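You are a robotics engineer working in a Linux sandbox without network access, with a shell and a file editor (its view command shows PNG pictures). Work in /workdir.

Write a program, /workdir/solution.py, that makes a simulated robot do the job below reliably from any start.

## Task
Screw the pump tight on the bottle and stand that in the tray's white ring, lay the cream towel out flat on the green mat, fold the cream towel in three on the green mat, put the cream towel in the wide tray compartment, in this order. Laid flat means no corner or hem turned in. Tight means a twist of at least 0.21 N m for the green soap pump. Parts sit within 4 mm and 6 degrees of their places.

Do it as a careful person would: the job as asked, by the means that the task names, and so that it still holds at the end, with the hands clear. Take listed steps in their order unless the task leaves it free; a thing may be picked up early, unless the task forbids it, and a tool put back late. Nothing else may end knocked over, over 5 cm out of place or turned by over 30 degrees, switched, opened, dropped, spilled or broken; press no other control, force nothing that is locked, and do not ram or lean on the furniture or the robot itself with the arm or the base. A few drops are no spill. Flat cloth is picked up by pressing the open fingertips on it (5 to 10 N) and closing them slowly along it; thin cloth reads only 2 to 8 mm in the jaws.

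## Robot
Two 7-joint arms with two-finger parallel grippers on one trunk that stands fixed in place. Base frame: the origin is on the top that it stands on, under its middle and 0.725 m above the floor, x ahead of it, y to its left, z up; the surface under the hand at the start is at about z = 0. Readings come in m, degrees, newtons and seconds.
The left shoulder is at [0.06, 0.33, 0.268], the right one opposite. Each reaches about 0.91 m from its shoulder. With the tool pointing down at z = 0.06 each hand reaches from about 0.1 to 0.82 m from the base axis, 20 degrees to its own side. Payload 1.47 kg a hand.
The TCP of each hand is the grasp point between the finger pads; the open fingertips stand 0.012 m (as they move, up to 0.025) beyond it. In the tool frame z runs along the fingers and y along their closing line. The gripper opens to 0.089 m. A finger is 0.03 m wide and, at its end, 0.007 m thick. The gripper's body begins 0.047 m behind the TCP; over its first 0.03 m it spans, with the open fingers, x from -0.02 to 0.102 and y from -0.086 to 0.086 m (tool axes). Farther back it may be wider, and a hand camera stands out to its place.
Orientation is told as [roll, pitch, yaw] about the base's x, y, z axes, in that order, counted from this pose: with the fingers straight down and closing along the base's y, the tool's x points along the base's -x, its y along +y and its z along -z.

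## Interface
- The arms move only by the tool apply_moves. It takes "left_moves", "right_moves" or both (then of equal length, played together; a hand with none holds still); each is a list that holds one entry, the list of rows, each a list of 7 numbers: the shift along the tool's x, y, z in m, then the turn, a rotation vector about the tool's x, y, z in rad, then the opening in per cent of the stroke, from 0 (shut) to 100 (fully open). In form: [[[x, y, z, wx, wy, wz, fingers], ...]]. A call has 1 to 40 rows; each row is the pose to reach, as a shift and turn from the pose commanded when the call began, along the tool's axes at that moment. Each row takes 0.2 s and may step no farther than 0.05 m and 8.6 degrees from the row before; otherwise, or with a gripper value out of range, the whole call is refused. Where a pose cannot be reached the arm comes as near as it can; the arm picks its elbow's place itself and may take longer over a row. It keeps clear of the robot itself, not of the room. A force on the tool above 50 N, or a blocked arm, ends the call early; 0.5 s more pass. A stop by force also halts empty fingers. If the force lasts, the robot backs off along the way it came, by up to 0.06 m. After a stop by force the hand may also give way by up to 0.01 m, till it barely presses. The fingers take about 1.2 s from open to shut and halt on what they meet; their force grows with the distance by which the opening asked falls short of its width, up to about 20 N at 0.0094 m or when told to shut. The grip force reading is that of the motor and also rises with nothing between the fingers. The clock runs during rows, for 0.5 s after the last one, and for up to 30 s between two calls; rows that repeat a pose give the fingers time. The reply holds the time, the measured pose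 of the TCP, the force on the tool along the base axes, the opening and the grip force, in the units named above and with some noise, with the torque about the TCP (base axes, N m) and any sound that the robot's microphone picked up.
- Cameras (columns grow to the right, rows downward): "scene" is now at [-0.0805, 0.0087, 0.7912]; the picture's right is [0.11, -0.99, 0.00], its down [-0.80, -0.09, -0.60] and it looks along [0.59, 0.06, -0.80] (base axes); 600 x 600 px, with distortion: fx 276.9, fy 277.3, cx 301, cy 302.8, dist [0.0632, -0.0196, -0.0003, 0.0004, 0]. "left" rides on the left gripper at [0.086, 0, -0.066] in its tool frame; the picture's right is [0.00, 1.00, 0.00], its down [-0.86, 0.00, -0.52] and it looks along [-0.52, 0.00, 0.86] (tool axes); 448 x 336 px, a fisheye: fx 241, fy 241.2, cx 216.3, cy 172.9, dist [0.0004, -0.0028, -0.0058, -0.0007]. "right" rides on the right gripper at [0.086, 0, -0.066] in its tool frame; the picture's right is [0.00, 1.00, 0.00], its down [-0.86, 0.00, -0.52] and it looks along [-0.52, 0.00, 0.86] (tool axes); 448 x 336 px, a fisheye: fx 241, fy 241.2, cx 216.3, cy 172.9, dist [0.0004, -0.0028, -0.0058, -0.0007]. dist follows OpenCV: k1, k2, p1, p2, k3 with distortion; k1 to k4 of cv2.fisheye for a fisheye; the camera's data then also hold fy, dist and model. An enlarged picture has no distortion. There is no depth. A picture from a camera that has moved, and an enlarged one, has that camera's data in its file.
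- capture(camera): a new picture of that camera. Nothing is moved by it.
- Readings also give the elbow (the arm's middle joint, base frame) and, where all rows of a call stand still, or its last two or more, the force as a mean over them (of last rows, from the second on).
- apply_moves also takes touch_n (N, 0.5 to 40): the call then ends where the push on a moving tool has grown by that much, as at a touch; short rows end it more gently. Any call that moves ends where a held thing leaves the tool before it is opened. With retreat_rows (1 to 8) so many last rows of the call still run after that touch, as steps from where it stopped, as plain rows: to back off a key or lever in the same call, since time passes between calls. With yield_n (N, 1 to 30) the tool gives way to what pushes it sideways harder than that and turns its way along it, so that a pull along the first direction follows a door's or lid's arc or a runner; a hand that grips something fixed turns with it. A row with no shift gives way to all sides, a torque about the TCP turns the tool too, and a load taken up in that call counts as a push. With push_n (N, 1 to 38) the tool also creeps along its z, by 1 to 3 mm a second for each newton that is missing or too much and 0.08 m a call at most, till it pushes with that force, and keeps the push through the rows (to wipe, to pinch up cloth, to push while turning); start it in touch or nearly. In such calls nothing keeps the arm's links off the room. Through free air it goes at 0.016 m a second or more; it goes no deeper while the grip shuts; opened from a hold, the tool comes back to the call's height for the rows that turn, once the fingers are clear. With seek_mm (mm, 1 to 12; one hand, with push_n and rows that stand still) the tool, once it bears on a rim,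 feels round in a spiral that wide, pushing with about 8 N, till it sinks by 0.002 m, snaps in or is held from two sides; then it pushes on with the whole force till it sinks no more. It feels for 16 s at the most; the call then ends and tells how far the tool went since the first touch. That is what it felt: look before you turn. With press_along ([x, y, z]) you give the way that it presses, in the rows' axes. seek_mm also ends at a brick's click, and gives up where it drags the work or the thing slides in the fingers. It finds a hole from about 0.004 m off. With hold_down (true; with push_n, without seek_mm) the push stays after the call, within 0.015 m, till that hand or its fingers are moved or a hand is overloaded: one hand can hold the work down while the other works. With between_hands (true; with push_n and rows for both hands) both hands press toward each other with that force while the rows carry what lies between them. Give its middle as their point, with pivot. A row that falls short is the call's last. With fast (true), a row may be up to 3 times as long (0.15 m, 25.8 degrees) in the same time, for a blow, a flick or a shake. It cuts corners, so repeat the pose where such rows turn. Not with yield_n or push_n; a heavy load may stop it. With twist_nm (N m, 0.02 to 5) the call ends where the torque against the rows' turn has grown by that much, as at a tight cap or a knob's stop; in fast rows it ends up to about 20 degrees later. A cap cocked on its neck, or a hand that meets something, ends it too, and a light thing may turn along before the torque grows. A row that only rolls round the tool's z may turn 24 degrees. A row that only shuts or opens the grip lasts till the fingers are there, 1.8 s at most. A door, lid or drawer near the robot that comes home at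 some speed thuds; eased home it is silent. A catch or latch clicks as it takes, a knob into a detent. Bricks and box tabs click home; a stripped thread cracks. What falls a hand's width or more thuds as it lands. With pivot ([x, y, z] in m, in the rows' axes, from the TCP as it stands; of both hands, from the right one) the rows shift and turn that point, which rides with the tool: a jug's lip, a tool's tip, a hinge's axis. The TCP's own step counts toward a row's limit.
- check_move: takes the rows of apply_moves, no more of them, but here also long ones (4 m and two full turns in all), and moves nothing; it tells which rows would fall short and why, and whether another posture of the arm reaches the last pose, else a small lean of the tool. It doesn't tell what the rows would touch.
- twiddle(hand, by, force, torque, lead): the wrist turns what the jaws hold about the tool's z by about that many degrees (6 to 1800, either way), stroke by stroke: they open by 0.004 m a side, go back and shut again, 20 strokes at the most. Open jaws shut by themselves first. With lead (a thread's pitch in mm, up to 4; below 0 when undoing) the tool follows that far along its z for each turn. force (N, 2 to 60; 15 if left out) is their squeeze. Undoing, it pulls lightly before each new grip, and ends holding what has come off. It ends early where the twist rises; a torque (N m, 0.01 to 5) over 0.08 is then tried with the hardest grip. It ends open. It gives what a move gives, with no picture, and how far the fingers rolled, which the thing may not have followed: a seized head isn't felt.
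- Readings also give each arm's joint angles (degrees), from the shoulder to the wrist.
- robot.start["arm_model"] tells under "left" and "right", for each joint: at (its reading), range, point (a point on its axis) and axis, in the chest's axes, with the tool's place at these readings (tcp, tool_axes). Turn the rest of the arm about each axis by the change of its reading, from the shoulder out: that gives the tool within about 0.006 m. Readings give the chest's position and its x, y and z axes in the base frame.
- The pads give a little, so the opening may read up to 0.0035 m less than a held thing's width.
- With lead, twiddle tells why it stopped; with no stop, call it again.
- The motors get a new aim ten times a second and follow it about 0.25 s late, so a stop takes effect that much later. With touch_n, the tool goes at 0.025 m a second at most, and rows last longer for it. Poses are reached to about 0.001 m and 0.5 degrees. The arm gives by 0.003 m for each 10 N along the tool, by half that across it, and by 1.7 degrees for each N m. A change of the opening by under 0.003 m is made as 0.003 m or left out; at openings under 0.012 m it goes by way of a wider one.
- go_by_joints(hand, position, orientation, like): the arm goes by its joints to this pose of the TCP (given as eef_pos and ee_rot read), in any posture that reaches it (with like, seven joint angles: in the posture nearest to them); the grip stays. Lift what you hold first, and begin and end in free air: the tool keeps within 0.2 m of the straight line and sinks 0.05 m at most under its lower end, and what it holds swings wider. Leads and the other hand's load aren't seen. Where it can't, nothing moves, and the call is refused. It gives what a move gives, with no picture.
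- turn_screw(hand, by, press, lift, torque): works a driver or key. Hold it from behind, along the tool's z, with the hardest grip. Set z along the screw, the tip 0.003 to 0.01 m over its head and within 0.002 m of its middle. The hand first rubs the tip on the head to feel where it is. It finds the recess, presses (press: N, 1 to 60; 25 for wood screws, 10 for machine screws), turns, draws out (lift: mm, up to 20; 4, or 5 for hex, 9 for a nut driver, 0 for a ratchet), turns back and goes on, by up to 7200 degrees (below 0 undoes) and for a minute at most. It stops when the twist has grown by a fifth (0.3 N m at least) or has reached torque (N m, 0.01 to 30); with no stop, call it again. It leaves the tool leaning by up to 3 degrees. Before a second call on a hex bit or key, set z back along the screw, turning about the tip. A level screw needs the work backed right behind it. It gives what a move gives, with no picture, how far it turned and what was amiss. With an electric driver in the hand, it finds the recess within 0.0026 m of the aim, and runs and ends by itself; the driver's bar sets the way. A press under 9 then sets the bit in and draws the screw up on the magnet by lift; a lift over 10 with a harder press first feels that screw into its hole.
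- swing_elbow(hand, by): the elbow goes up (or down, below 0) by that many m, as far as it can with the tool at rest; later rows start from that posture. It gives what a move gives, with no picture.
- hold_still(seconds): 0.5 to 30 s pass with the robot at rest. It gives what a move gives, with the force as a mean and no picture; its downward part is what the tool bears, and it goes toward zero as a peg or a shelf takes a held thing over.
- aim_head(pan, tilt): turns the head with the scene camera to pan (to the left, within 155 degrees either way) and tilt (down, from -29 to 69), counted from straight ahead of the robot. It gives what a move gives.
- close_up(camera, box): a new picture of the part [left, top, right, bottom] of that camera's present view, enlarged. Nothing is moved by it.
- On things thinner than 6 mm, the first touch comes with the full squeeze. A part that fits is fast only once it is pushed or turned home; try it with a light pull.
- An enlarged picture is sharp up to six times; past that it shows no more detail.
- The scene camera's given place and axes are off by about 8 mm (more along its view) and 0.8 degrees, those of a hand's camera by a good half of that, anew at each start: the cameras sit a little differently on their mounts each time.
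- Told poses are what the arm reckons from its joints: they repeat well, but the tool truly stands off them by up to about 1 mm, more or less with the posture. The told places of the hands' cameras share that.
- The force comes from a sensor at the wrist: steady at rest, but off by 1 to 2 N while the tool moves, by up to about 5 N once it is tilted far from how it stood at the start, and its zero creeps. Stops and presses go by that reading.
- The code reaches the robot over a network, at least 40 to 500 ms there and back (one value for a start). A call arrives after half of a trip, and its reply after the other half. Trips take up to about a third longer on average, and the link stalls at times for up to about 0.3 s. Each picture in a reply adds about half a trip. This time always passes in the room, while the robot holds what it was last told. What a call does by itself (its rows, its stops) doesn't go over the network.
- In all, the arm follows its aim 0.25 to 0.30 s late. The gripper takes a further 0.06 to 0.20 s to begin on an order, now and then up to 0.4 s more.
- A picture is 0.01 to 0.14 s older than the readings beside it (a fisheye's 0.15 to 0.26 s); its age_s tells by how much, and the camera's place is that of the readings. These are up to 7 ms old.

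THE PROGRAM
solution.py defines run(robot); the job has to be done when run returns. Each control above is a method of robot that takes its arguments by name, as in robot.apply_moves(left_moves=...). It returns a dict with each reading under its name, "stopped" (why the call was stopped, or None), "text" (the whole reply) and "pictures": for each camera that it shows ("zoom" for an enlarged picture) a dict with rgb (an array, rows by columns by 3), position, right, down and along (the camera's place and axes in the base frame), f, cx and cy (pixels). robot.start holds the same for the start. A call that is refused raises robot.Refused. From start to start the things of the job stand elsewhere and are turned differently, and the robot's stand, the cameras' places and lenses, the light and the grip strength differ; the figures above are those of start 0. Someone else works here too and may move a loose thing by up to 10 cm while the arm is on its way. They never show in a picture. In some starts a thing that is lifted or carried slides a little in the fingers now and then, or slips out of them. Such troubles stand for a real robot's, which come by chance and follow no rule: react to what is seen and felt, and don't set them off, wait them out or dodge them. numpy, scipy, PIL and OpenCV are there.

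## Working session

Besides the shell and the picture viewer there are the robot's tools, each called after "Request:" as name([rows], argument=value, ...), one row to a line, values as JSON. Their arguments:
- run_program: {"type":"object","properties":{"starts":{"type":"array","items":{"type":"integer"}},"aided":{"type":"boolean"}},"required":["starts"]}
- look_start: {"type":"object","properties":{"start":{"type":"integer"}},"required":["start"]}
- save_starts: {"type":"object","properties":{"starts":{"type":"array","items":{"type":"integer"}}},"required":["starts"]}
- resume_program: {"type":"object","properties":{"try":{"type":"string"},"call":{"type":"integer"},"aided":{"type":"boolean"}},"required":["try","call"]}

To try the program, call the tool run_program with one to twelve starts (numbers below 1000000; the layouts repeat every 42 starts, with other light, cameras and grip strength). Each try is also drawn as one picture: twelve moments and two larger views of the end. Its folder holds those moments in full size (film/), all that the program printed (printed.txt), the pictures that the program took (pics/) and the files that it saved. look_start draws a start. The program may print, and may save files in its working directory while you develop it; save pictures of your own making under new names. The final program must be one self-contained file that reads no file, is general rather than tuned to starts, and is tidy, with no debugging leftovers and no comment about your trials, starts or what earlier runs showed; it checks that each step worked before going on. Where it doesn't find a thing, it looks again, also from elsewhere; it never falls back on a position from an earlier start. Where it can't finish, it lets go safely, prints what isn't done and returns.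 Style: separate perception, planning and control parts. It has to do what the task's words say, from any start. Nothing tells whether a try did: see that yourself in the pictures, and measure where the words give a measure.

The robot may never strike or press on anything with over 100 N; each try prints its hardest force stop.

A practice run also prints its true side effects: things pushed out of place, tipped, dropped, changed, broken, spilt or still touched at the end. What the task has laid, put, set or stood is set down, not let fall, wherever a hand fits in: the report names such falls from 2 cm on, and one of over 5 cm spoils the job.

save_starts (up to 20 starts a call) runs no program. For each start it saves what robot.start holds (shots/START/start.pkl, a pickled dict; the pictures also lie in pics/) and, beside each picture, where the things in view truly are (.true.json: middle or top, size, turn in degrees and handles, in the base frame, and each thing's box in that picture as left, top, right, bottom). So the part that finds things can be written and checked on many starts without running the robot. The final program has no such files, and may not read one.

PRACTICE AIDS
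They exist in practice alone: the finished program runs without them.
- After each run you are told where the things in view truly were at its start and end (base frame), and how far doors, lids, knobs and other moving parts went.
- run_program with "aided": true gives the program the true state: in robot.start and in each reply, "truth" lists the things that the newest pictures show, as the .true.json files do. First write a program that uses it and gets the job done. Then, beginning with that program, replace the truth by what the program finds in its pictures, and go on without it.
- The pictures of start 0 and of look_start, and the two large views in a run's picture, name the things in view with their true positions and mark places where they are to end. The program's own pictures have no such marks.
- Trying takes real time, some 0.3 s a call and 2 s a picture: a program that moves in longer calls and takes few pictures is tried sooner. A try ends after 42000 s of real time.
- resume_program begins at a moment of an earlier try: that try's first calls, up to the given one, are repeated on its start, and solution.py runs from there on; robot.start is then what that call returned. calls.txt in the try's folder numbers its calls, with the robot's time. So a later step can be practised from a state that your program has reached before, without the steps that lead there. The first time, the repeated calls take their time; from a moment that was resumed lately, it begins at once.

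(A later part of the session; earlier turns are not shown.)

```bash
cd /workdir; cat src/60_towel.py; cat dev/hooks.py dev/wrap.py dev/e10.py dev/off.py dev/pv.sh
```

```text
# ---------------------------------------------------------------- the job: the towel

LONG_SPAN = TOWEL_SIZE[0] - 0.035
DIAGONAL_SPAN = 0.41


class Cloth:
    """The hands' skills with the towel."""

    def __init__(self, rig, eyes):
        self.rig, self.eyes, self.planner, self.room = rig, eyes, rig.planner, rig.planner.room
        self.site = choose_site(self.room)
        self.seen = None

    def look(self):
        """The towel's outline, seen with the arms out of the way."""
        for hand in HANDS + HANDS[:1]:
            self.rig.rest(hand)
        self.seen = self.eyes.towel()
        if not len(self.seen.points):
            raise Mishap("the towel is not to be seen")
        return self.seen

    def still_there(self):
        if self.seen.differs(self.eyes.towel()):
            raise Mishap("the towel has moved")

    def press(self, hand, pinch):
        """Sets the fingertips on the cloth; gives the way down in the tool's axes."""
        self.rig.carry(hand, pinch.pose(0.055), grip=percent(pinch.opening), step=0.03)
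        self.rig.move(hand, pinch.pose(0.008), step=0.004, touch_n=3)
        return (self.rig.pose(hand)[1].T @ -UP).tolist()

    def pinch(self, hand, pinch, push=8):
        """Pinches the cloth from the hover pose."""
        rig, down = self.rig, self.press(hand, pinch)
        rig.set_fingers([hand], *np.linspace(percent(pinch.opening), 0, 5), push_n=push, press_along=down)
        rig.shift(hand, UP * 0.008)
        if not rig.holds(hand):
            raise Mishap("the fingers closed on nothing")

    def let_go(self, hands):
        rig = self.rig
        rig.set_fingers(hands, 25, 50)
        rig.follow({hand: [(rig.pose(hand)[0] + UP * 0.08, rig.pose(hand)[1])] for hand in hands}, step=0.025)

    def carry(self, scripts, **options):
        """Moves hands that must get through and keep their hold on the cloth."""
        if not self.rig.follow(scripts, **options) or not all(map(self.rig.holds, scripts)):
            raise Mishap(self.rig.stopped() or "the towel was lost or a pose was out of reach")

    def plan_one(self, ways_of, hands=HANDS):
        """The hand that suits best, its plans and the ways that they follow; or None."""
        options = []
        for hand in hands:
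            ways = ways_of(hand)
            plans = self.planner.one(hand, [w.poses for w in ways], self.rig.joints(), [w.cost for w in ways]) if ways else []
            options += [(hand, plans, ways)] if plans else []
        return max(options, key=lambda option: option[1][0].merit, default=None)

    def plan_two(self, choices, from_here=()):
        """The best pair of plans, from choices of (ways for both hands, cost), or None."""
        options = []
        for ways, cost in choices:
            plans = all(ways.values()) and self.planner.both({h: [w.poses for w in ways[h]] for h in HANDS}, self.rig.joints(),
                                                             {h: [w.cost + cost / 2 for w in ways[h]] for h in HANDS}, from_here)
            options += [{h: (plans[h], ways[h][plans[h].index].pinch) for h in HANDS}] if plans else []
        return max(options, key=lambda option: option["left"][0].merit, default=None)

    def take_with_both(self, chosen, hands=HANDS):
        """Brings the hands over their places and pinches."""
        now = self.rig.joints()
        goals = {hand: chosen[hand][0].joints[0] for hand in HANDS}
        for hand in sorted(hands, key=lambda h: not self.planner.route(OTHER[h], goals[OTHER[h]], {**now, h: goals[h]})):
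            self.rig.begin(hand, [chosen[hand][0]], check=False)
        if len(hands) > 1:
            self.still_there()
        for hand in hands:
            self.pinch(hand, chosen[hand][1])

    def stretch(self, limit):
        """Draws the hands apart until the cloth is taut; gives the distance between them."""
        rig = self.rig
        (left, left_axes), (right, right_axes) = rig.pose("left"), rig.pose("right")
        more = unit(left - right) * (limit - np.linalg.norm(left - right)) / 2
        rig.follow({"left": [(left + more, left_axes)], "right": [(right - more, right_axes)]}, step=0.004, touch_n=3)
        return float(np.linalg.norm(rig.pose("left")[0] - rig.pose("right")[0]))

    def lay(self, chosen, span, limit):
        """Lifts the towel with both hands, stretches it and lays it down."""
        self.carry({hand: chosen[hand][0].poses[2:4] for hand in HANDS}, step=0.03)
        wider = self.site.along * (self.stretch(limit) - 0.002 - span) / 2
        way = {hand: [(p + wider * SIDE[hand], r) for p, r in chosen[hand][0].poses[4:]] for hand in HANDS}
        self.carry({hand: way[hand][:2] for hand in HANDS}, step=0.025, rest=5)
        self.carry({hand: way[hand][2:] for hand in HANDS}, step=0.018)
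        self.let_go(HANDS)

    def lay_by_hem(self, first, second, style):
        """Lays the towel out by the corners of a long hem that has the cloth to its left; False if the arms can't."""
        pinches = [corner_pinches(self.room, corner, style) for corner in (first, second)]
        choices = [({hand: lay_ways(self.site, hand, pinches[hand != leader], LONG_SPAN, 0.24, sense) for hand in HANDS},
                    0.0 if (leader == "left") == (sense < 0) else 1.5)
                   for leader in HANDS for sense in (1, -1) if SIDE[leader] * (first.point - second.point)[1] > -0.12]
        chosen = self.plan_two(choices)
        if chosen:
            self.take_with_both(chosen)
            self.lay(chosen, LONG_SPAN, TOWEL_SIZE[0])
        return bool(chosen)

    def lay_by_diagonal(self, corner):
        """Trails the towel from a corner, takes the corner that trails last, and lays it doubled; False if the arms can't."""
        rig, site = self.rig, self.site
        found = self.plan_one(lambda h: trail_ways(site, h, corner_pinches(self.room, corner, WIDE_PINCH)))
        if not found:
            return False
        hand, plans, ways = found
        plan = rig.begin(hand, plans)
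        held, other = ways[plan.index].pinch, OTHER[hand]
        self.still_there()
        self.pinch(hand, held)
        self.carry({hand: plan.poses[2:4]}, step=0.03, rest=8)
        self.carry({hand: plan.poses[4:6]}, step=0.02)
        trailed, choices = self.eyes.towel(), []
        if len(trailed.points):
            tail = trailed.far_end(at_height(rig.pose(hand)[0], 0.0), -site.along * SIDE[hand])
            pinches = {hand: [held], other: corner_pinches(self.room, tail, WIDE_PINCH)}
            choices = [({h: lay_ways(site, h, pinches[h], DIAGONAL_SPAN, 0.2, sense) for h in HANDS}, 0.0) for sense in (1, -1)]
            for way in (way for ways, _ in choices for way in ways[hand]):
                way.poses[:3] = [rig.pose(hand)] * 3
        chosen = self.plan_two(choices, [hand])
        if chosen:
            self.take_with_both(chosen, [other])
            self.lay(chosen, DIAGONAL_SPAN, DIAGONAL_SPAN)
        else:
            self.carry({hand: plan.poses[6:]}, step=0.025)
            self.let_go([hand])
        return True

    def smooth(self, strokes):
        """Makes the longest of the strokes that each hand can make, if they lie apart; False if none."""
        done = {}
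        for stroke in strokes:
            if len(done) == 2 or any(np.linalg.norm(stroke[0] - start) < 0.22 for start in done.values()):
                continue
            found = self.plan_one(lambda h: stroke_ways(self.room, *stroke), [h for h in HANDS if h not in done])
            if found:
                hand, plans, ways = found
                plan = self.rig.begin(hand, plans)
                down = self.press(hand, ways[plan.index].pinch)
                self.rig.shift(hand, stroke[1], step=0.006, push_n=4, press_along=down)
                self.rig.move(hand, plan.poses[-1], step=0.025)
                self.rig.rest(hand)
                done[hand] = stroke[0]
        return bool(done)

    def fold(self, box, end, flap, style):
        """Turns a flap of that length over, from one end of the towel; False if the arms can't."""
        out = box.along * end
        corners = [tip for tip in self.seen.tips(box) if (tip.point - box.centre) @ out > 0]
        crease = box.centre + out * (box.size[0] / 2 - flap)
        ways = [[way for pinch in corner_pinches(self.room, corner, style(corner, out), 3)
                 for way in fold_ways([pinch], out, 2 * (pinch.point - crease) @ out)] for corner in corners]
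        chosen = self.plan_two([(dict(zip(HANDS, order)), 0.0) for order in (ways, ways[::-1])])
        if not chosen:
            return False
        self.take_with_both(chosen)
        self.carry({hand: chosen[hand][0].poses[2:-1] for hand in HANDS}, step=0.015, step_angle=5)
        self.rig.set_fingers(HANDS, 20, 35)
        self.rig.follow({hand: chosen[hand][0].poses[-1:] for hand in HANDS}, step=0.012)
        return True

    def stow(self, packet, style):
        """Carries the folded towel into the compartment; False if no arm can."""
        ways = stow_ways(self.room, packet, style)
        found = self.plan_one(lambda hand: ways)
        if not found:
            return False
        hand = found[0]
        plan = self.rig.begin(hand, found[1])
        self.still_there()
        self.pinch(hand, ways[plan.index].pinch, 10)
        self.carry({hand: plan.poses[2:4]}, step=0.02)
        self.carry({hand: plan.poses[4:5]}, step=0.025, step_angle=6, rest=8)
        self.carry({hand: plan.poses[5:-1]}, step=0.012)
        self.rig.set_fingers([hand], 30, 55)
        self.rig.move(hand, plan.poses[-1], step=0.02)
        return True

    def free_hands(self):
        """Lowers the towel if it is held, and lets go."""
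        rig = self.rig
        holding = [hand for hand in HANDS if rig.holds(hand)]
        if holding:
            rig.follow({hand: [(at_height(rig.pose(hand)[0], 0.07), rig.pose(hand)[1])] for hand in holding}, step=0.025)
        low = [hand for hand in HANDS if rig.pose(hand)[0][2] < 0.3]
        if low:
            self.let_go(low)


import pickle as _pk, time as _tm, traceback as _tb
np.set_printoptions(precision=4,suppress=True,linewidth=200)
_LOG=open('log.txt','w')
def log(*a): print(*a,file=_LOG,flush=True)
class Spy:
    def __init__(s,r):
        s._r=r; s.start=r.start; s.Refused=r.Refused; s.n=0; s.t0=_tm.time(); s.truth={}; s.last=r.start; s.keep=[]; s._note(r.start)
    def _note(s,r):
        for t in r.get('truth',[]): s.truth[t['name']]=t
    def __getattr__(s,name):
        f=getattr(s._r,name)
        def call(**k):
            s.n+=1
            try: r=f(**k)
            except s.Refused as e:
                log(f'#{s.n} {name} REFUSED {str(e)[:250]}'); raise
            s._note(r)
            if name in('capture','close_up'):
                pic=r['pictures'][k['camera'] if name=='capture' else 'zoom']
                cv2.imwrite(f'p{s.n:03d}.png',pic['rgb'][:,:,::-1])
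                _pk.dump(dict(pic=pic,camera=k['camera'],truth=dict(s.truth),reply={a:b for a,b in s.last.items() if a not in('pictures','text')}),open(f'p{s.n:03d}.pkl','wb'))
                log(f'#{s.n} {name} {k}')
            elif 'clock' in r:
                s.last=r
                hs=[h for h in HANDS if h+'_moves' in k or k.get('hand')==h] or HANDS
                o={a:b for a,b in k.items() if not a.endswith('_moves') and a not in('position','orientation','like','hand')}
                ex=[x[:170] for x in r['text'].split('\n') if not x.startswith(('left_','right_','clock','chest','head')) and 'joints allow' not in x]
                for h in hs:
                    log(f"#{s.n} {name[:5]} {o or ''} t={r['clock']}/{_tm.time()-s.t0:.0f} {h[0]} p={r[h+'_eef_pos']} r={r[h+'_ee_rot']} F={r[h+'_force']} T={r[h+'_wrist_torque']} g={r[h+'_finger_gap']}/{r[h+'_grasp_force']}".replace(', ',','))
                if ex: log('      >>',ex)
            else: log(f'#{s.n} {name}',r['text'][:250])
            return r
        return call
def tw(spy):
    t=spy.truth.get('cream towel')
    if t: log('   towel',t['own_corners'],t['lies_open'],t['top_z'])
    return t
def tp(spy):
    for n in('green soap pump','ribbed bottle'):
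        t=spy.truth.get(n)
        if t: log('   ',n,t['centre'],'yaw',t['yaw'],'tilt',t['tilt'],{k:v for k,v in t.items() if k not in('name','centre','yaw','tilt','size','foot_top_z','box')})
def true_room(spy):
    room=Room(); T=spy.truth
    room.mat=Box(T['green mat']['top'],T['green mat']['yaw'],T['green mat']['size'])
    t=T['washstand tray']; room.tray=Box(t['centre'],t['yaw'],t['size'][:2])
    if 'ribbed bottle' in T:
        c=T['ribbed bottle']['centre']; room.things['bottle']=np.array([[c[0],c[1],z,r] for z,r in((0.025,0.028),(0.055,0.028),(0.085,0.018))])
    return room
import warnings; warnings.filterwarnings('ignore',message='Gimbal')
def instrument(spy,rig,eyes):
    real=eyes.picture
    def picture(*a,**k):
        p=real(*a,**k); _pk.dump(dict(pic=p.data,cast=p.cast,camera=a[0],truth=dict(spy.truth),pose={h:rig.pose(h) for h in HANDS},joints=rig.joints()),open(f'c{spy.n:03d}.pkl','wb')); return p
    eyes.picture=picture
def show(v):
    if isinstance(v,Pump): return f'Pump(c={v.collar},stem={v.stem},noz={bearing(v.nozzle):.0f},m={v.match:.2f})'
    if isinstance(v,Box): return f'Box({v.centre[:2]},{v.yaw:.1f},{v.size})'
    if isinstance(v,Corner): return f'Corner({v.point[:2]},in={v.inward:.0f},ang={v.angle:.0f},f={v.fault:.1f})'
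    if isinstance(v,Outline): return f'Outline(area={v.area/TOWEL_SIZE.prod():.2f},{[show(c) for c in v.corners]})'
    if isinstance(v,(tuple,list)): return '('+','.join(show(x) for x in v[:6])+')'
    if isinstance(v,dict): return '{'+','.join(f'{k}:{show(x)}' for k,x in v.items())+'}'
    if isinstance(v,np.ndarray): return str(v) if v.size<5 else '[..]'
    if isinstance(v,float): return f'{v:.4g}'
    return str(v)[:60] if isinstance(v,(int,str,bool,type(None))) else '.'
def trace(obj,names,after=None):
    for name in names.split():
        def wrap_(f,name=name):
            def g(*a,**k):
                log('ENTER',name,show(a))
                try: r=f(*a,**k)
                except Failure as e: log('RAISE',name,repr(e)); raise
                log('LEAVE',name,show(r))
                if after: after()
                return r
            return g
        if isinstance(obj,dict): obj[name]=wrap_(obj[name])
        else: setattr(obj,name,wrap_(getattr(obj,name)))
def true_pump(spy):
    T=spy.truth; P=T.get('green soap pump'); H=T.get('green soap pump head')
    if not P: return
    c=np.array(P['centre'])
    if P['tilt']<30: a=UP
    else:
        a=heading(P['yaw']+90); a=a*np.sign(a@((np.array(H['centre'])-c) if H else heading(T['washstand tray']['yaw'])))
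    B=T.get('ribbed bottle',{})
    log('    TRUE collar',c+0.034*a,'stem',a,'tilt',P['tilt'],'yaw',P['yaw'],'| bottle',B.get('centre'),B.get('tilt'),B.get('yaw'))
def surveyed(spy,eyes):
    if 'green mat' not in spy.truth or 'washstand tray' not in spy.truth: return
    tr=true_room(spy); room=eyes.room
    d=lambda x,y:f'{1000*(x.centre-y.centre)[0]:5.1f} {1000*(x.centre-y.centre)[1]:5.1f} {wrap(x.yaw-y.yaw,180):5.1f}'
    log('SURVEY mat',d(room.mat,tr.mat),'tray',d(room.tray,tr.tray),'true ring',tr.tray.world(*RING_IN_TRAY))
def dump_state(eyes):
    room=eyes.room; b=lambda x:(x.centre.tolist(),x.yaw,x.size.tolist())
    log('STATE',repr(dict(errors={k:v.tolist() for k,v in eyes.errors.items()},casts={k:np.asarray(v).tolist() for k,v in eyes.casts.items()},mat=b(room.mat),tray=b(room.tray),things={k:v.tolist() for k,v in room.things.items()})))
def run(robot):
    import os; log(os.getcwd())
    spy=Spy(robot); pl=Planner(robot.start,Room()); rig=Rig(spy,pl); eyes=Eyes(rig)
    try:
        eyes.survey(); surveyed(spy,eyes); dump_state(eyes); instrument(spy,rig,eyes)
        D=Dispenser(rig,eyes)
        def limit():
            true_pump(spy)
            if spy.n>330: raise RuntimeError('limit')
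        trace(D,'put_back find_ring find_bottle pick check_hold feel_in seat insert hand_over take_from_above twist tighten stand_in_ring leave_in_ring',limit)
        trace(globals(),'fit_pump find_circles')
        D.run(); surveyed(spy,eyes); print('pump done',rig.reply['clock'],spy.n)
    except Exception as e: log(_tb.format_exc()); print('EXC',repr(e))
# offline helper: loads the library
import glob,pickle,json,sys
src=''.join(open(f).read() for f in sorted(glob.glob('/workdir/src/[0-8]*.py')))
exec(compile(src,'lib','exec'),globals())
np.set_printoptions(precision=4,suppress=True,linewidth=200)
def load(s):
    st=pickle.load(open(f'/workdir/shots/{s}/start.pkl','rb')); T={}
    for f in sorted(glob.glob(f'/workdir/shots/{s}/pics/*.true.json')):
        d=json.load(open(f))
        for t in (d if isinstance(d,list) else d.get('things',d.get('truth',[]))): T[t['name']]=t
    return st,T
def true_room(T):
    room=Room()
    room.mat=Box(T['green mat']['top'],T['green mat']['yaw'],T['green mat']['size'])
    t=T['washstand tray']; room.tray=Box(t['centre'],t['yaw'],t['size'][:2])
    if 'ribbed bottle' in T:
        c=T['ribbed bottle']['centre']; room.things['bottle']=np.array([[c[0],c[1],z,r] for z,r in((0.025,0.028),(0.055,0.028),(0.085,0.018))])
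    return room
def why(arm,room,q):
    b=arm.balls(q); radii, elbow, wrist, hand = BALL_RADII, FIRST_ELBOW_BALL, FIRST_WRIST_BALL, FIRST_HAND_BALL
    return dict(wrist_base=ball_gaps(b[:, wrist:], radii[wrist:], b[:, :elbow], radii[:elbow]),
      hand_fore=ball_gaps(b[:, hand:], radii[hand:], b[:, elbow:wrist + 2], radii[elbow:wrist + 2]) + 0.01,
      pole=ball_gaps(b[:, 4:], radii[4:], POLE_BALLS[:, :3], POLE_BALLS[:, 3]),room=room.gap(b),joints=arm.room_in_joints(q))
def loadpic(f,fix=True):
    d=pickle.load(open(f,'rb')); p=Picture(d['pic']); p=Picture(d['pic'],colour_cast([p])); T=d['truth']
    if fix:
        room=true_room(T); mat,err=calibrate([(d['camera'],p.axes,p)],room.mat); p=corrected(p,p.axes,err[d['camera']])
        ch=turn(UP,room.mat.yaw-mat.yaw); p=p.carried(ch,room.mat.centre-ch@mat.centre)
    return p,T
def draw_outline(o,scale=0.6):
    im=np.clip(o.view.colours*1.4,0,255).astype(np.uint8)[:,:,::-1].copy()
    f=lambda P:tuple(int(round(v)) for v in((np.asarray(P)[:2]-o.view.origin[:2])/o.view.cell)[::-1])
    im[o.unseen]=im[o.unseen]//2+np.array([100,0,0],np.uint8)
    for q in o.points[::2]: cv2.circle(im,f(q),0,(0,255,255),-1)
    for c in o.corners: cv2.line(im,f(c.point),f(c.point+heading(c.inward)*0.025),(0,0,255),2)
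    for _,a,b in o.long_sides()[:1]: cv2.line(im,f(a.point),f(b.point),(0,255,0),1)
    im=im[::-1,::-1].copy(); n=len(im)
    for c in o.corners:
        x,y=f(c.point); cv2.putText(im,f'{c.fault:.1f}',(n-x,n-y),0,0.6,(255,255,255),2)
    return im
def loadc(f):
    d=pickle.load(open(f,'rb')); return Picture(d['pic'],d['cast']),d
#!/bin/bash
# compact view of a pump log
python3 - "$@" <<'PY'
import sys,re
L=open(sys.argv[1]+'/log.txt').read().split('\n'); n=int(sys.argv[2]) if len(sys.argv)>2 else 40; skip=int(sys.argv[3]) if len(sys.argv)>3 else 0
out=[]; last=''; num=''; probes=0
for i,l in enumerate(L):
    m=re.match(r'#(\d+)',l)
    if m: num=m[1]
    if "'touch_n': 6" in l: probes+=1
    if l.startswith('LEAVE find_circles') and '0.018' in L[i-1]: out.append(f'{num} neck '+l[19:])
    elif l.startswith('LEAVE fit_pump') and '0.0006' in L[i-1]: out.append(f'{num} hand '+L[i-1].split('Pump(')[1][:58]+' -> '+l[20:])
    elif l.startswith(('RAISE','LEAVE feel_in','LEAVE check_hold','LEAVE find_bottle','LEAVE pick','LEAVE tighten')): out.append(f'{num} '+l[:90]+(f' probes {probes}' if 'feel' in l else '')+' '+re.sub(r'stem \[.*?\] ','',L[i+1].strip())[:110]*('TRUE' in L[i+1])); probes=0
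    elif '>>' in l and ('reach' in l or 'limit' in l or 'left the' in l or 'leant' in l) or 'REFUSED' in l: out.append(f'{num} '+l.strip()[:230])
    elif "'touch_n': 3.5" in l and '>>' in L[i+1] and 'stopped' in L[i+1]: out.append(l[:110]+' TUBE STOP')
print('\n'.join(out[skip:skip+n]))
PY
```

```bash
cd /workdir; cat src/50_pump.py
```

```text
# ---------------------------------------------------------------- the job: the pump and the bottle

SEATED_TWIST = 0.19
TIGHT_TWIST = 0.30
LEAST_TWIST = 0.24
# How far the pump may be off a guess: in the fingers, lying on a floor and standing upright.
IN_HAND_SPREAD = (0.0006, 0.004, 0.004, 5, 0.5, 8)
LYING_SPREAD = (0.005, 0.0005, 0.005, 1, 8, 12)
UPRIGHT_SPREAD = (0.005, 0.005, 0.005, 1, 1, 20)


class Dispenser:
    """Puts the pump into the bottle, screws it tight and stands the bottle in the ring."""

    def __init__(self, rig, eyes):
        self.rig, self.eyes, self.planner, self.room = rig, eyes, rig.planner, rig.planner.room
        self.joined = self.confirmed = False
        self.foot = self.ring = None
        self.last_seen = self.room.tray.centre
        self.held = None

    def run(self):
        for _ in range(8):
            try:
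                return self.attempt()
            except Mishap as mishap:
                print("trying the pump again:", mishap)
                self.put_back()
        raise Failure("the pump could not be screwed on and stood in the ring")

    def put_back(self):
        """Frees the hands: the pump alone is laid in the tray, the bottle is stood where it stood."""
        rig = self.rig
        for hand in sorted(HANDS, key=rig.gap, reverse=True):
            if rig.holds(hand) and rig.holds(OTHER[hand]):
                self.withdraw(hand)
            elif not rig.holds(hand):
                rig.set_down(hand)
        for hand in filter(rig.holds, HANDS):
            rig.rest(OTHER[hand])
            if self.joined or rig.gap(hand) > 0.04:
                self.room.things.clear()
                offset = rig.pose(hand)[0] - self.held.pump(rig.pose(hand)).collar if rig.gap(hand) < 0.04 else -UP * BODY_BELOW_COLLAR
                scripts = [[(self.foot + UP * height + turn(UP, yaw) @ offset, turn(UP, yaw) @ rig.pose(hand)[1])
                            for height in (0.2, COLLAR_ON_THREAD + 0.015)] for yaw in range(0, 360, 20)]
            else:
                scripts = lay_down_scripts(self.held, self.room.tray, self.foot)
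            plan = rig.begin(hand, self.planner.one(hand, scripts, rig.joints()))
            rig.move(hand, plan.poses[1], step=0.02)
            self.last_seen = plan.poses[1][0]
            rig.set_down(hand, plan.poses[1][0][2] - 0.03)
        self.room.things.clear()

    def withdraw(self, hand):
        """Opens the fingers and draws them back from the bottle."""
        self.rig.set_fingers([hand], 70, 100)
        position, axes = self.rig.pose(hand)
        self.rig.move(hand, (position - axes[:, 2] * 0.1, axes), step=0.03)

    def attempt(self):
        self.find_ring()
        pump = self.eyes.search("pump", self.spots(self.last_seen), lambda h, spot: self.eyes.pump_near(h, spot, self.joined))
        self.joined |= pump.upright
        if not self.joined:
            self.find_bottle()
        hand = self.pick(pump)
        if not self.joined:
            self.insert(hand)
        pump = self.hand_over(hand)
        self.take_from_above(hand, pump)
        self.tighten(hand)
        self.stand_in_ring(hand)

    def spots(self, first):
        tray = self.room.tray
        return [at_height(first, 0.0), *tray.world([0, 0, 0.12, -0.12], [0.15, -0.15, 0, 0]), self.room.mat.centre]

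    def find_ring(self):
        spots = self.spots(self.room.tray.centre)
        self.ring = self.eyes.search("ring", spots, lambda hand, spot: self.eyes.ring_near(hand, spot, 0.16))
        self.room.tray = oriented_tray(self.room.tray, self.ring)

    def find_bottle(self):
        self.foot = self.eyes.search("bottle", self.spots(self.room.tray.centre), self.eyes.bottle_near)
        self.room.things["bottle"] = bottle_balls(self.foot)
        for hand in filter(self.rig.holds, HANDS):
            self.rig.rest(OTHER[hand])

    def pick_plans(self, hand, pump, ways):
        """Plans for taking the pump, and their worth with the insertion that is to follow."""
        now = {hand: self.rig.joints()[hand], OTHER[hand]: REST_POSTURE}
        plans = self.planner.one(hand, [pick_script(pump, *way[:2]) for way in ways], now, [way[2] for way in ways])
        if not plans:
            return -np.inf, plans
        held = Held(plans[0].poses[2], pump)
        scripts = insertion_scripts(held, self.room.floor(pump.collar) if self.joined else self.foot)[0]
        onward = [self.planner.one(hand, scripts[::2], now, ignore=["bottle"]),
                  self.planner.one(hand, [[(self.ring + UP * 0.15, tool(yaw, lean))] for yaw in range(0, 360, 60)
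                                          for lean in (0, 22)], now, ignore=["bottle"])]
        return plans[0].merit + sum(found[0].merit if found else -10 for found in onward), plans

    def pick(self, pump):
        """Takes the pump by its collar, from the side; gives the hand that holds it."""
        rig, eyes, ways = self.rig, self.eyes, pick_ways(pump)
        self.last_seen = pump.collar
        options = {hand: self.pick_plans(hand, pump, ways) for hand in HANDS}
        hand = max(HANDS, key=lambda h: options[h][0])
        rig.rest(OTHER[hand])
        rig.set_fingers([hand], 70)
        plan = rig.begin(hand, options[hand][1])
        views = []
        for pose in plan.poses[:2]:
            rig.carry(hand, pose, step=0.025, rest=1)
            views.append(eyes.pump_view(hand, pump))
            seen = fit_pump(views, pump, UPRIGHT_SPREAD if pump.upright else LYING_SPREAD)
            if seen.match < 0.65:
                raise Mishap("the pump is no longer where it was seen")
            pump = seen
        script = pick_script(pump, *ways[plan.index][:2])
        rig.carry(hand, script[1], grip=60)
        rig.move(hand, script[2], step=0.008, touch_n=6)
        rig.set_fingers([hand], 0)
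        self.held = Held(rig.pose(hand), pump)
        self.held.collar[1] = 0.0
        if not 0.024 < rig.gap(hand) < 0.034:
            rig.set_fingers([hand], 70)
            raise Mishap("the fingers missed the collar")
        rig.carry(hand, script[3], step=0.025)
        if self.joined:
            rig.begin(hand, self.planner.one(hand, [[self.held.upright(at_height(pump.collar, 0.22), tool(yaw, -70))]
                                                    for yaw in range(0, 360, 20)], rig.joints()))
        return hand

    def check_hold(self, hand):
        """Looks how the pump sits in the fingers; False if it has slid since it was last seen."""
        pose = self.rig.pose(hand)
        seen = known = self.held.pump(pose)
        view, closing = self.eyes.pump_view(hand, known), pose[1][:, 1]
        frame = np.column_stack([closing, np.cross(known.stem, closing), known.stem])
        for _ in range(2):
            seen = fit_pump([view], seen, IN_HAND_SPREAD, frame)
        if seen.match < 0.55 or not 0.024 < self.rig.gap(hand) < 0.031:
            raise Mishap("the pump has slipped")
        slide = frame.T @ (seen.collar - known.collar)
        tilt = np.degrees(np.arctan2(seen.stem @ frame[:, 1], seen.stem @ known.stem))
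        firm = abs(tilt) < 2.5 and abs(slide[1]) < 0.002 and abs(slide[2]) < 0.005
        share, roll = 0.5 if firm else 1.0, turn(known.stem, bearing(known.axes.T @ seen.nozzle))
        self.held = Held(pose, Pump(known.collar + frame[:, 1:] @ slide[1:] * share, turn(closing, -tilt * share) @ roll @ known.axes))
        return firm

    def press(self, hand, axes, point, clearance=0.003, force=6.0):
        """Brings the collar over a point and lowers it until it bears; gives where the collar is, or None."""
        rig = self.rig
        position, now = rig.pose(hand)
        above = self.held.upright(point + UP * clearance, axes)
        rig.move(hand, (at_height(position, max(position[2], above[0][2])), now), above,
                 self.held.upright(point - UP * 0.016, axes), step=0.004, touch_n=force)
        if rig.lost_hold():
            raise Mishap("the pump has slipped")
        return self.held.pump(rig.pose(hand)).collar if rig.stopped() else None

    def feel_in(self, hand, axes, centre, aside, capture, tried, count):
        """Feels for a rim's height beside its centre, then presses round about until the held part sinks in."""
        rim = self.press(hand, axes, centre + aside, 0.008, 3.0)
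        if rim is None or abs(rim[2] - centre[2]) > 0.008:
            return False
        centre = at_height(centre, rim[2])
        for _ in range(count):
            collar = self.press(hand, axes, centre + next_probe(tried, capture))
            if collar is None or collar[2] > centre[2] + 0.005:
                break
            if collar[2] < centre[2] - 0.0033:
                return True
            tried.append(collar - centre)
        return False

    def aim_at_neck(self, hand):
        """Holds the pump over the neck, and makes sure that both are as they were seen; gives the plan."""
        rig = self.rig
        for _ in range(3):
            scripts, costs = insertion_scripts(self.held, self.foot)
            plan = rig.begin(hand, self.planner.one(hand, scripts, rig.joints(), costs, ignore=["bottle"]))
            rig.carry(hand, plan.poses[1], step=0.02, rest=2)
            if not self.check_hold(hand):
                scripts = [[rig.pose(hand)] + script[1:] for script in insertion_scripts(self.held, self.foot)[0]]
                if not self.planner.one(hand, [scripts[plan.index]], rig.joints(), from_here=True, ignore=["bottle"]):
                    continue
                rig.carry(hand, scripts[plan.index][1], step=0.02, rest=2)
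                self.check_hold(hand)
            foot, before = self.eyes.neck_near(hand, self.foot, BOTTLE_CIRCLES, 0.2), self.foot
            if self.confirmed or (foot is not None and np.linalg.norm(foot - before) < 0.005):
                self.confirmed = False
                return plan
            rig.carry(hand, plan.poses[0])
            self.find_bottle()
            self.confirmed = np.linalg.norm(self.foot - before) < 0.005
        raise Mishap("the bottle's neck is not to be seen under the pump")

    def seat(self, hand, axes):
        """With the tube in the neck, presses the collar down on the thread."""
        tried = []
        for _ in range(3):
            sunk = self.feel_in(hand, axes, self.foot + UP * COLLAR_ON_RIM, axes[:, 1] * 0.004, 0.001, tried, 8)
            self.rig.settle(hand)
            firm = self.check_hold(hand)
            if sunk and not firm:
                collar = self.press(hand, axes, self.held.pump(self.rig.pose(hand)).collar, 0.002)
                sunk = collar is not None and collar[2] < self.foot[2] + COLLAR_ON_RIM - 0.0033
            if sunk or (firm and not tried):
                return sunk
            tried = tried if firm else []
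        return False

    def insert(self, hand):
        """Lowers the pump into the neck, presses its collar on the thread and starts it."""
        rig = self.rig
        for again in (True, True, False):
            plan = self.aim_at_neck(hand)
            axes = plan.poses[2][1]
            rig.carry(hand, self.held.upright(self.foot + UP * COLLAR_IN_SIGHT, axes), step=0.01)
            if (rig.move(hand, self.held.upright(self.foot + UP * (COLLAR_ON_RIM + 0.01), axes), step=0.005, touch_n=3.5)
                    and self.seat(hand, axes)):
                self.joined = True
                del self.room.things["bottle"]
                pump = self.held.pump(rig.pose(hand))
                rig.carry(hand, self.held.upright(pump.collar - UP * 0.0005, plan.poses[4][1]), step_angle=4)
                return
            position, now = rig.pose(hand)
            rig.carry(hand, (at_height(position, plan.poses[0][0][2]), now), step=0.015)
            if again:
                self.find_bottle()
        raise Mishap("the pump does not go into the bottle")

    def hand_over(self, hand):
        """Lifts the bottle by the collar and gives its body to the other hand; gives the pump's place."""
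        rig, holder = self.rig, OTHER[hand]
        plans = plan_handover(self.planner, hand, self.held, rig.pose(hand), rig.joints())
        if plans is None:
            raise Mishap("the hands can't meet at the bottle")
        mine, theirs = plans[0].poses, plans[1].poses
        self.last_seen = mine[2][0]
        rig.carry(hand, *mine[1:3], step=0.02, step_angle=6)
        rig.set_fingers([holder], 100)
        rig.begin(holder, [plans[1]])
        self.check_hold(hand)
        rig.carry(hand, self.held.upright(theirs[1][0] + theirs[1][1][:, 2] * 0.004 + UP * BODY_BELOW_COLLAR, mine[2][1]))
        rig.carry(holder, theirs[1], step=0.02)
        rig.set_fingers([holder], 70, 62, 0)
        if rig.gap(holder) < 0.04:
            self.joined = False
            self.room.things["bottle"] = bottle_balls(self.foot)
            rig.move(holder, theirs[0], grip=100)
            raise Mishap("the bottle did not come along")
        pump, (middle, axes) = self.held.pump(rig.pose(hand)), rig.pose(holder)
        pump = Pump(pump.collar + axes[:, 1] * ((middle - pump.collar) @ axes[:, 1]), turn(UP, bearing(pump.nozzle)))
        rig.set_fingers([hand], 50, 100)
        rig.carry(hand, mine[3], step=0.025)
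        self.room.things["bottle"] = bottle_balls(pump.collar - UP * COLLAR_ON_THREAD, True)
        return pump

    @staticmethod
    def upright_pump(views, collar):
        guesses = [Pump(collar, turn(UP, yaw)) for yaw in range(0, 360, 15)]
        return fit_pump(views, max(guesses, key=lambda pump: sum(view.match(pump)[0] for view in views)), UPRIGHT_SPREAD)

    def take_from_above(self, hand, pump):
        """Brings the open fingers down round the collar."""
        rig = self.rig
        plan = rig.begin(hand, self.planner.one(hand, screw_scripts(pump), rig.joints(), ignore=["bottle"]))
        del self.room.things["bottle"]
        (grip, axes), views = plan.poses[1], []
        for height in (0.1, 0.035):
            rig.carry(hand, (grip + UP * height, axes), step=0.025, rest=1)
            views.append(self.eyes.pump_view(hand, pump))
        seen = self.upright_pump(views, pump.collar)
        if seen.match < 0.55:
            raise Mishap("the bottle has slipped")
        pump = Pump(seen.collar, turn(UP, bearing(seen.nozzle)))
        rig.carry(hand, screw_scripts(pump)[plan.index][1], step=0.015)
        self.held = Held(rig.pose(hand), pump)

    def roll(self, hand, angle, step, pitch=THREAD_PITCH, **options):
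        """Rolls the tool clockwise along the thread; gives the angle that it went."""
        rig, before = self.rig, self.rig.pose(hand)[1]
        count = int(np.ceil(abs(angle) / step))
        angles = angle * np.arange(1, count + 1) / count
        rig.send({hand: [[0, 0, float(pitch * a / 360), 0, 0, float(np.radians(a)), rig.grip[hand]] for a in angles]}, **options)
        went = bearing((before.T @ rig.pose(hand)[1])[:, 0])
        return angle / 2 + wrap(went - angle / 2)

    def twist(self, hand):
        """The twist between the hands, as both wrists feel it."""
        self.rig.wait(0.6)
        if self.rig.gap(hand) < 0.025 or self.rig.gap(OTHER[hand]) < 0.04:
            raise Mishap("the bottle has slipped")
        return (self.rig.torque(hand)[2] - self.rig.torque(OTHER[hand])[2]) / 2

    def tighten(self, hand):
        """Screws the collar down by half turns, and in small steps from where it seats; ends holding it."""
        rig, seated = self.rig, []
        for _ in range(7):
            rig.wait(0.8)
            slack = (rig.torque(hand)[2] - rig.torque(OTHER[hand])[2]) / 2
            rig.set_fingers([hand], 45, 0)
            went = 0.0
            while went < 175:
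                if not seated:
                    went += max(self.roll(hand, 180 - went, 8, twist_nm=0.15), 0.5)
                    if not rig.stopped():
                        break
                went += self.roll(hand, 4, 2)
                twist = self.twist(hand) - slack
                if seated or twist > SEATED_TWIST:
                    seated.append(twist)
                if sum(t > TIGHT_TWIST for t in seated) > 1 or (len(seated) > 7 and max(seated) > LEAST_TWIST):
                    return
                if len(seated) > 10:
                    raise Mishap("the fingers slip on the collar")
            rig.set_fingers([hand], 100)
            self.roll(hand, -180, 22, pitch=0.0)
        raise Mishap("the collar does not seat")

    def stand_in_ring(self, hand):
        """Takes the bottle from the holding hand and lowers it into the ring."""
        rig, holder = self.rig, OTHER[hand]
        self.held.collar[:2] = 0.0
        pose = rig.pose(hand)
        pump = self.held.pump(pose)
        grip = ring_grip(self.planner, hand, pose, pump, self.ring, rig.joints())
        if not np.allclose(grip[1], pose[1]):
            rig.set_fingers([hand], 55)
            rig.carry(hand, grip, step_angle=5)
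            rig.set_fingers([hand], 0)
            self.held = Held(rig.pose(hand), pump)
            self.held.collar[1] = 0.0
        self.withdraw(holder)
        self.room.things["bottle"] = bottle_balls(pump.collar - UP * COLLAR_SEATED, True)
        rig.rest(holder)
        del self.room.things["bottle"]
        for _ in range(3):
            scripts = ring_scripts(self.held, self.ring)
            plans = self.planner.one(hand, [[rig.pose(hand)] + s for s in scripts], rig.joints(), from_here=True,
                                     costs=[abs(wrap(bearing(s[0][1][:, 0]) - bearing(rig.pose(hand)[1][:, 0]))) / 200 for s in scripts])
            plan = plans[0] if plans else rig.begin(hand, self.planner.one(hand, scripts, rig.joints()))
            look, above = scripts[plan.index][:2]
            self.last_seen = self.ring
            rig.carry(hand, look, step=0.025, rest=2)
            ring = self.eyes.ring_near(hand, self.ring, 0.02)
            if ring is None:
                self.find_ring()
                continue
            self.ring = ring
            rig.carry(hand, self.held.upright(ring + UP * 0.12, above[1]), step=0.02)
            if self.feel_in(hand, above[1], ring + UP * (COLLAR_SEATED + 0.01), self.room.tray.across * 0.012, 0.0025, [], 12):
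                return self.leave_in_ring(hand)
            rig.carry(hand, above, step=0.02)
        raise Mishap("the bottle does not go into the ring")

    def leave_in_ring(self, hand):
        """Lets go, and looks whether the bottle stands upright in the ring."""
        rig, views = self.rig, []
        pump = Pump(self.ring + UP * COLLAR_SEATED, np.eye(3))
        rig.set_fingers([hand], 45, 100)
        for rise in (0.035, 0.04):
            rig.carry(hand, (rig.pose(hand)[0] + UP * rise, rig.pose(hand)[1]), step=0.025, rest=1)
            views.append(self.eyes.pump_view(hand, pump))
        seen = self.upright_pump(views, pump.collar)
        if seen.match < 0.6 or np.linalg.norm((seen.collar - pump.collar)[:2]) > 0.007:
            raise Mishap("the bottle does not stand in the ring")
        self.room.things["bottle"] = bottle_balls(self.ring, True)
```

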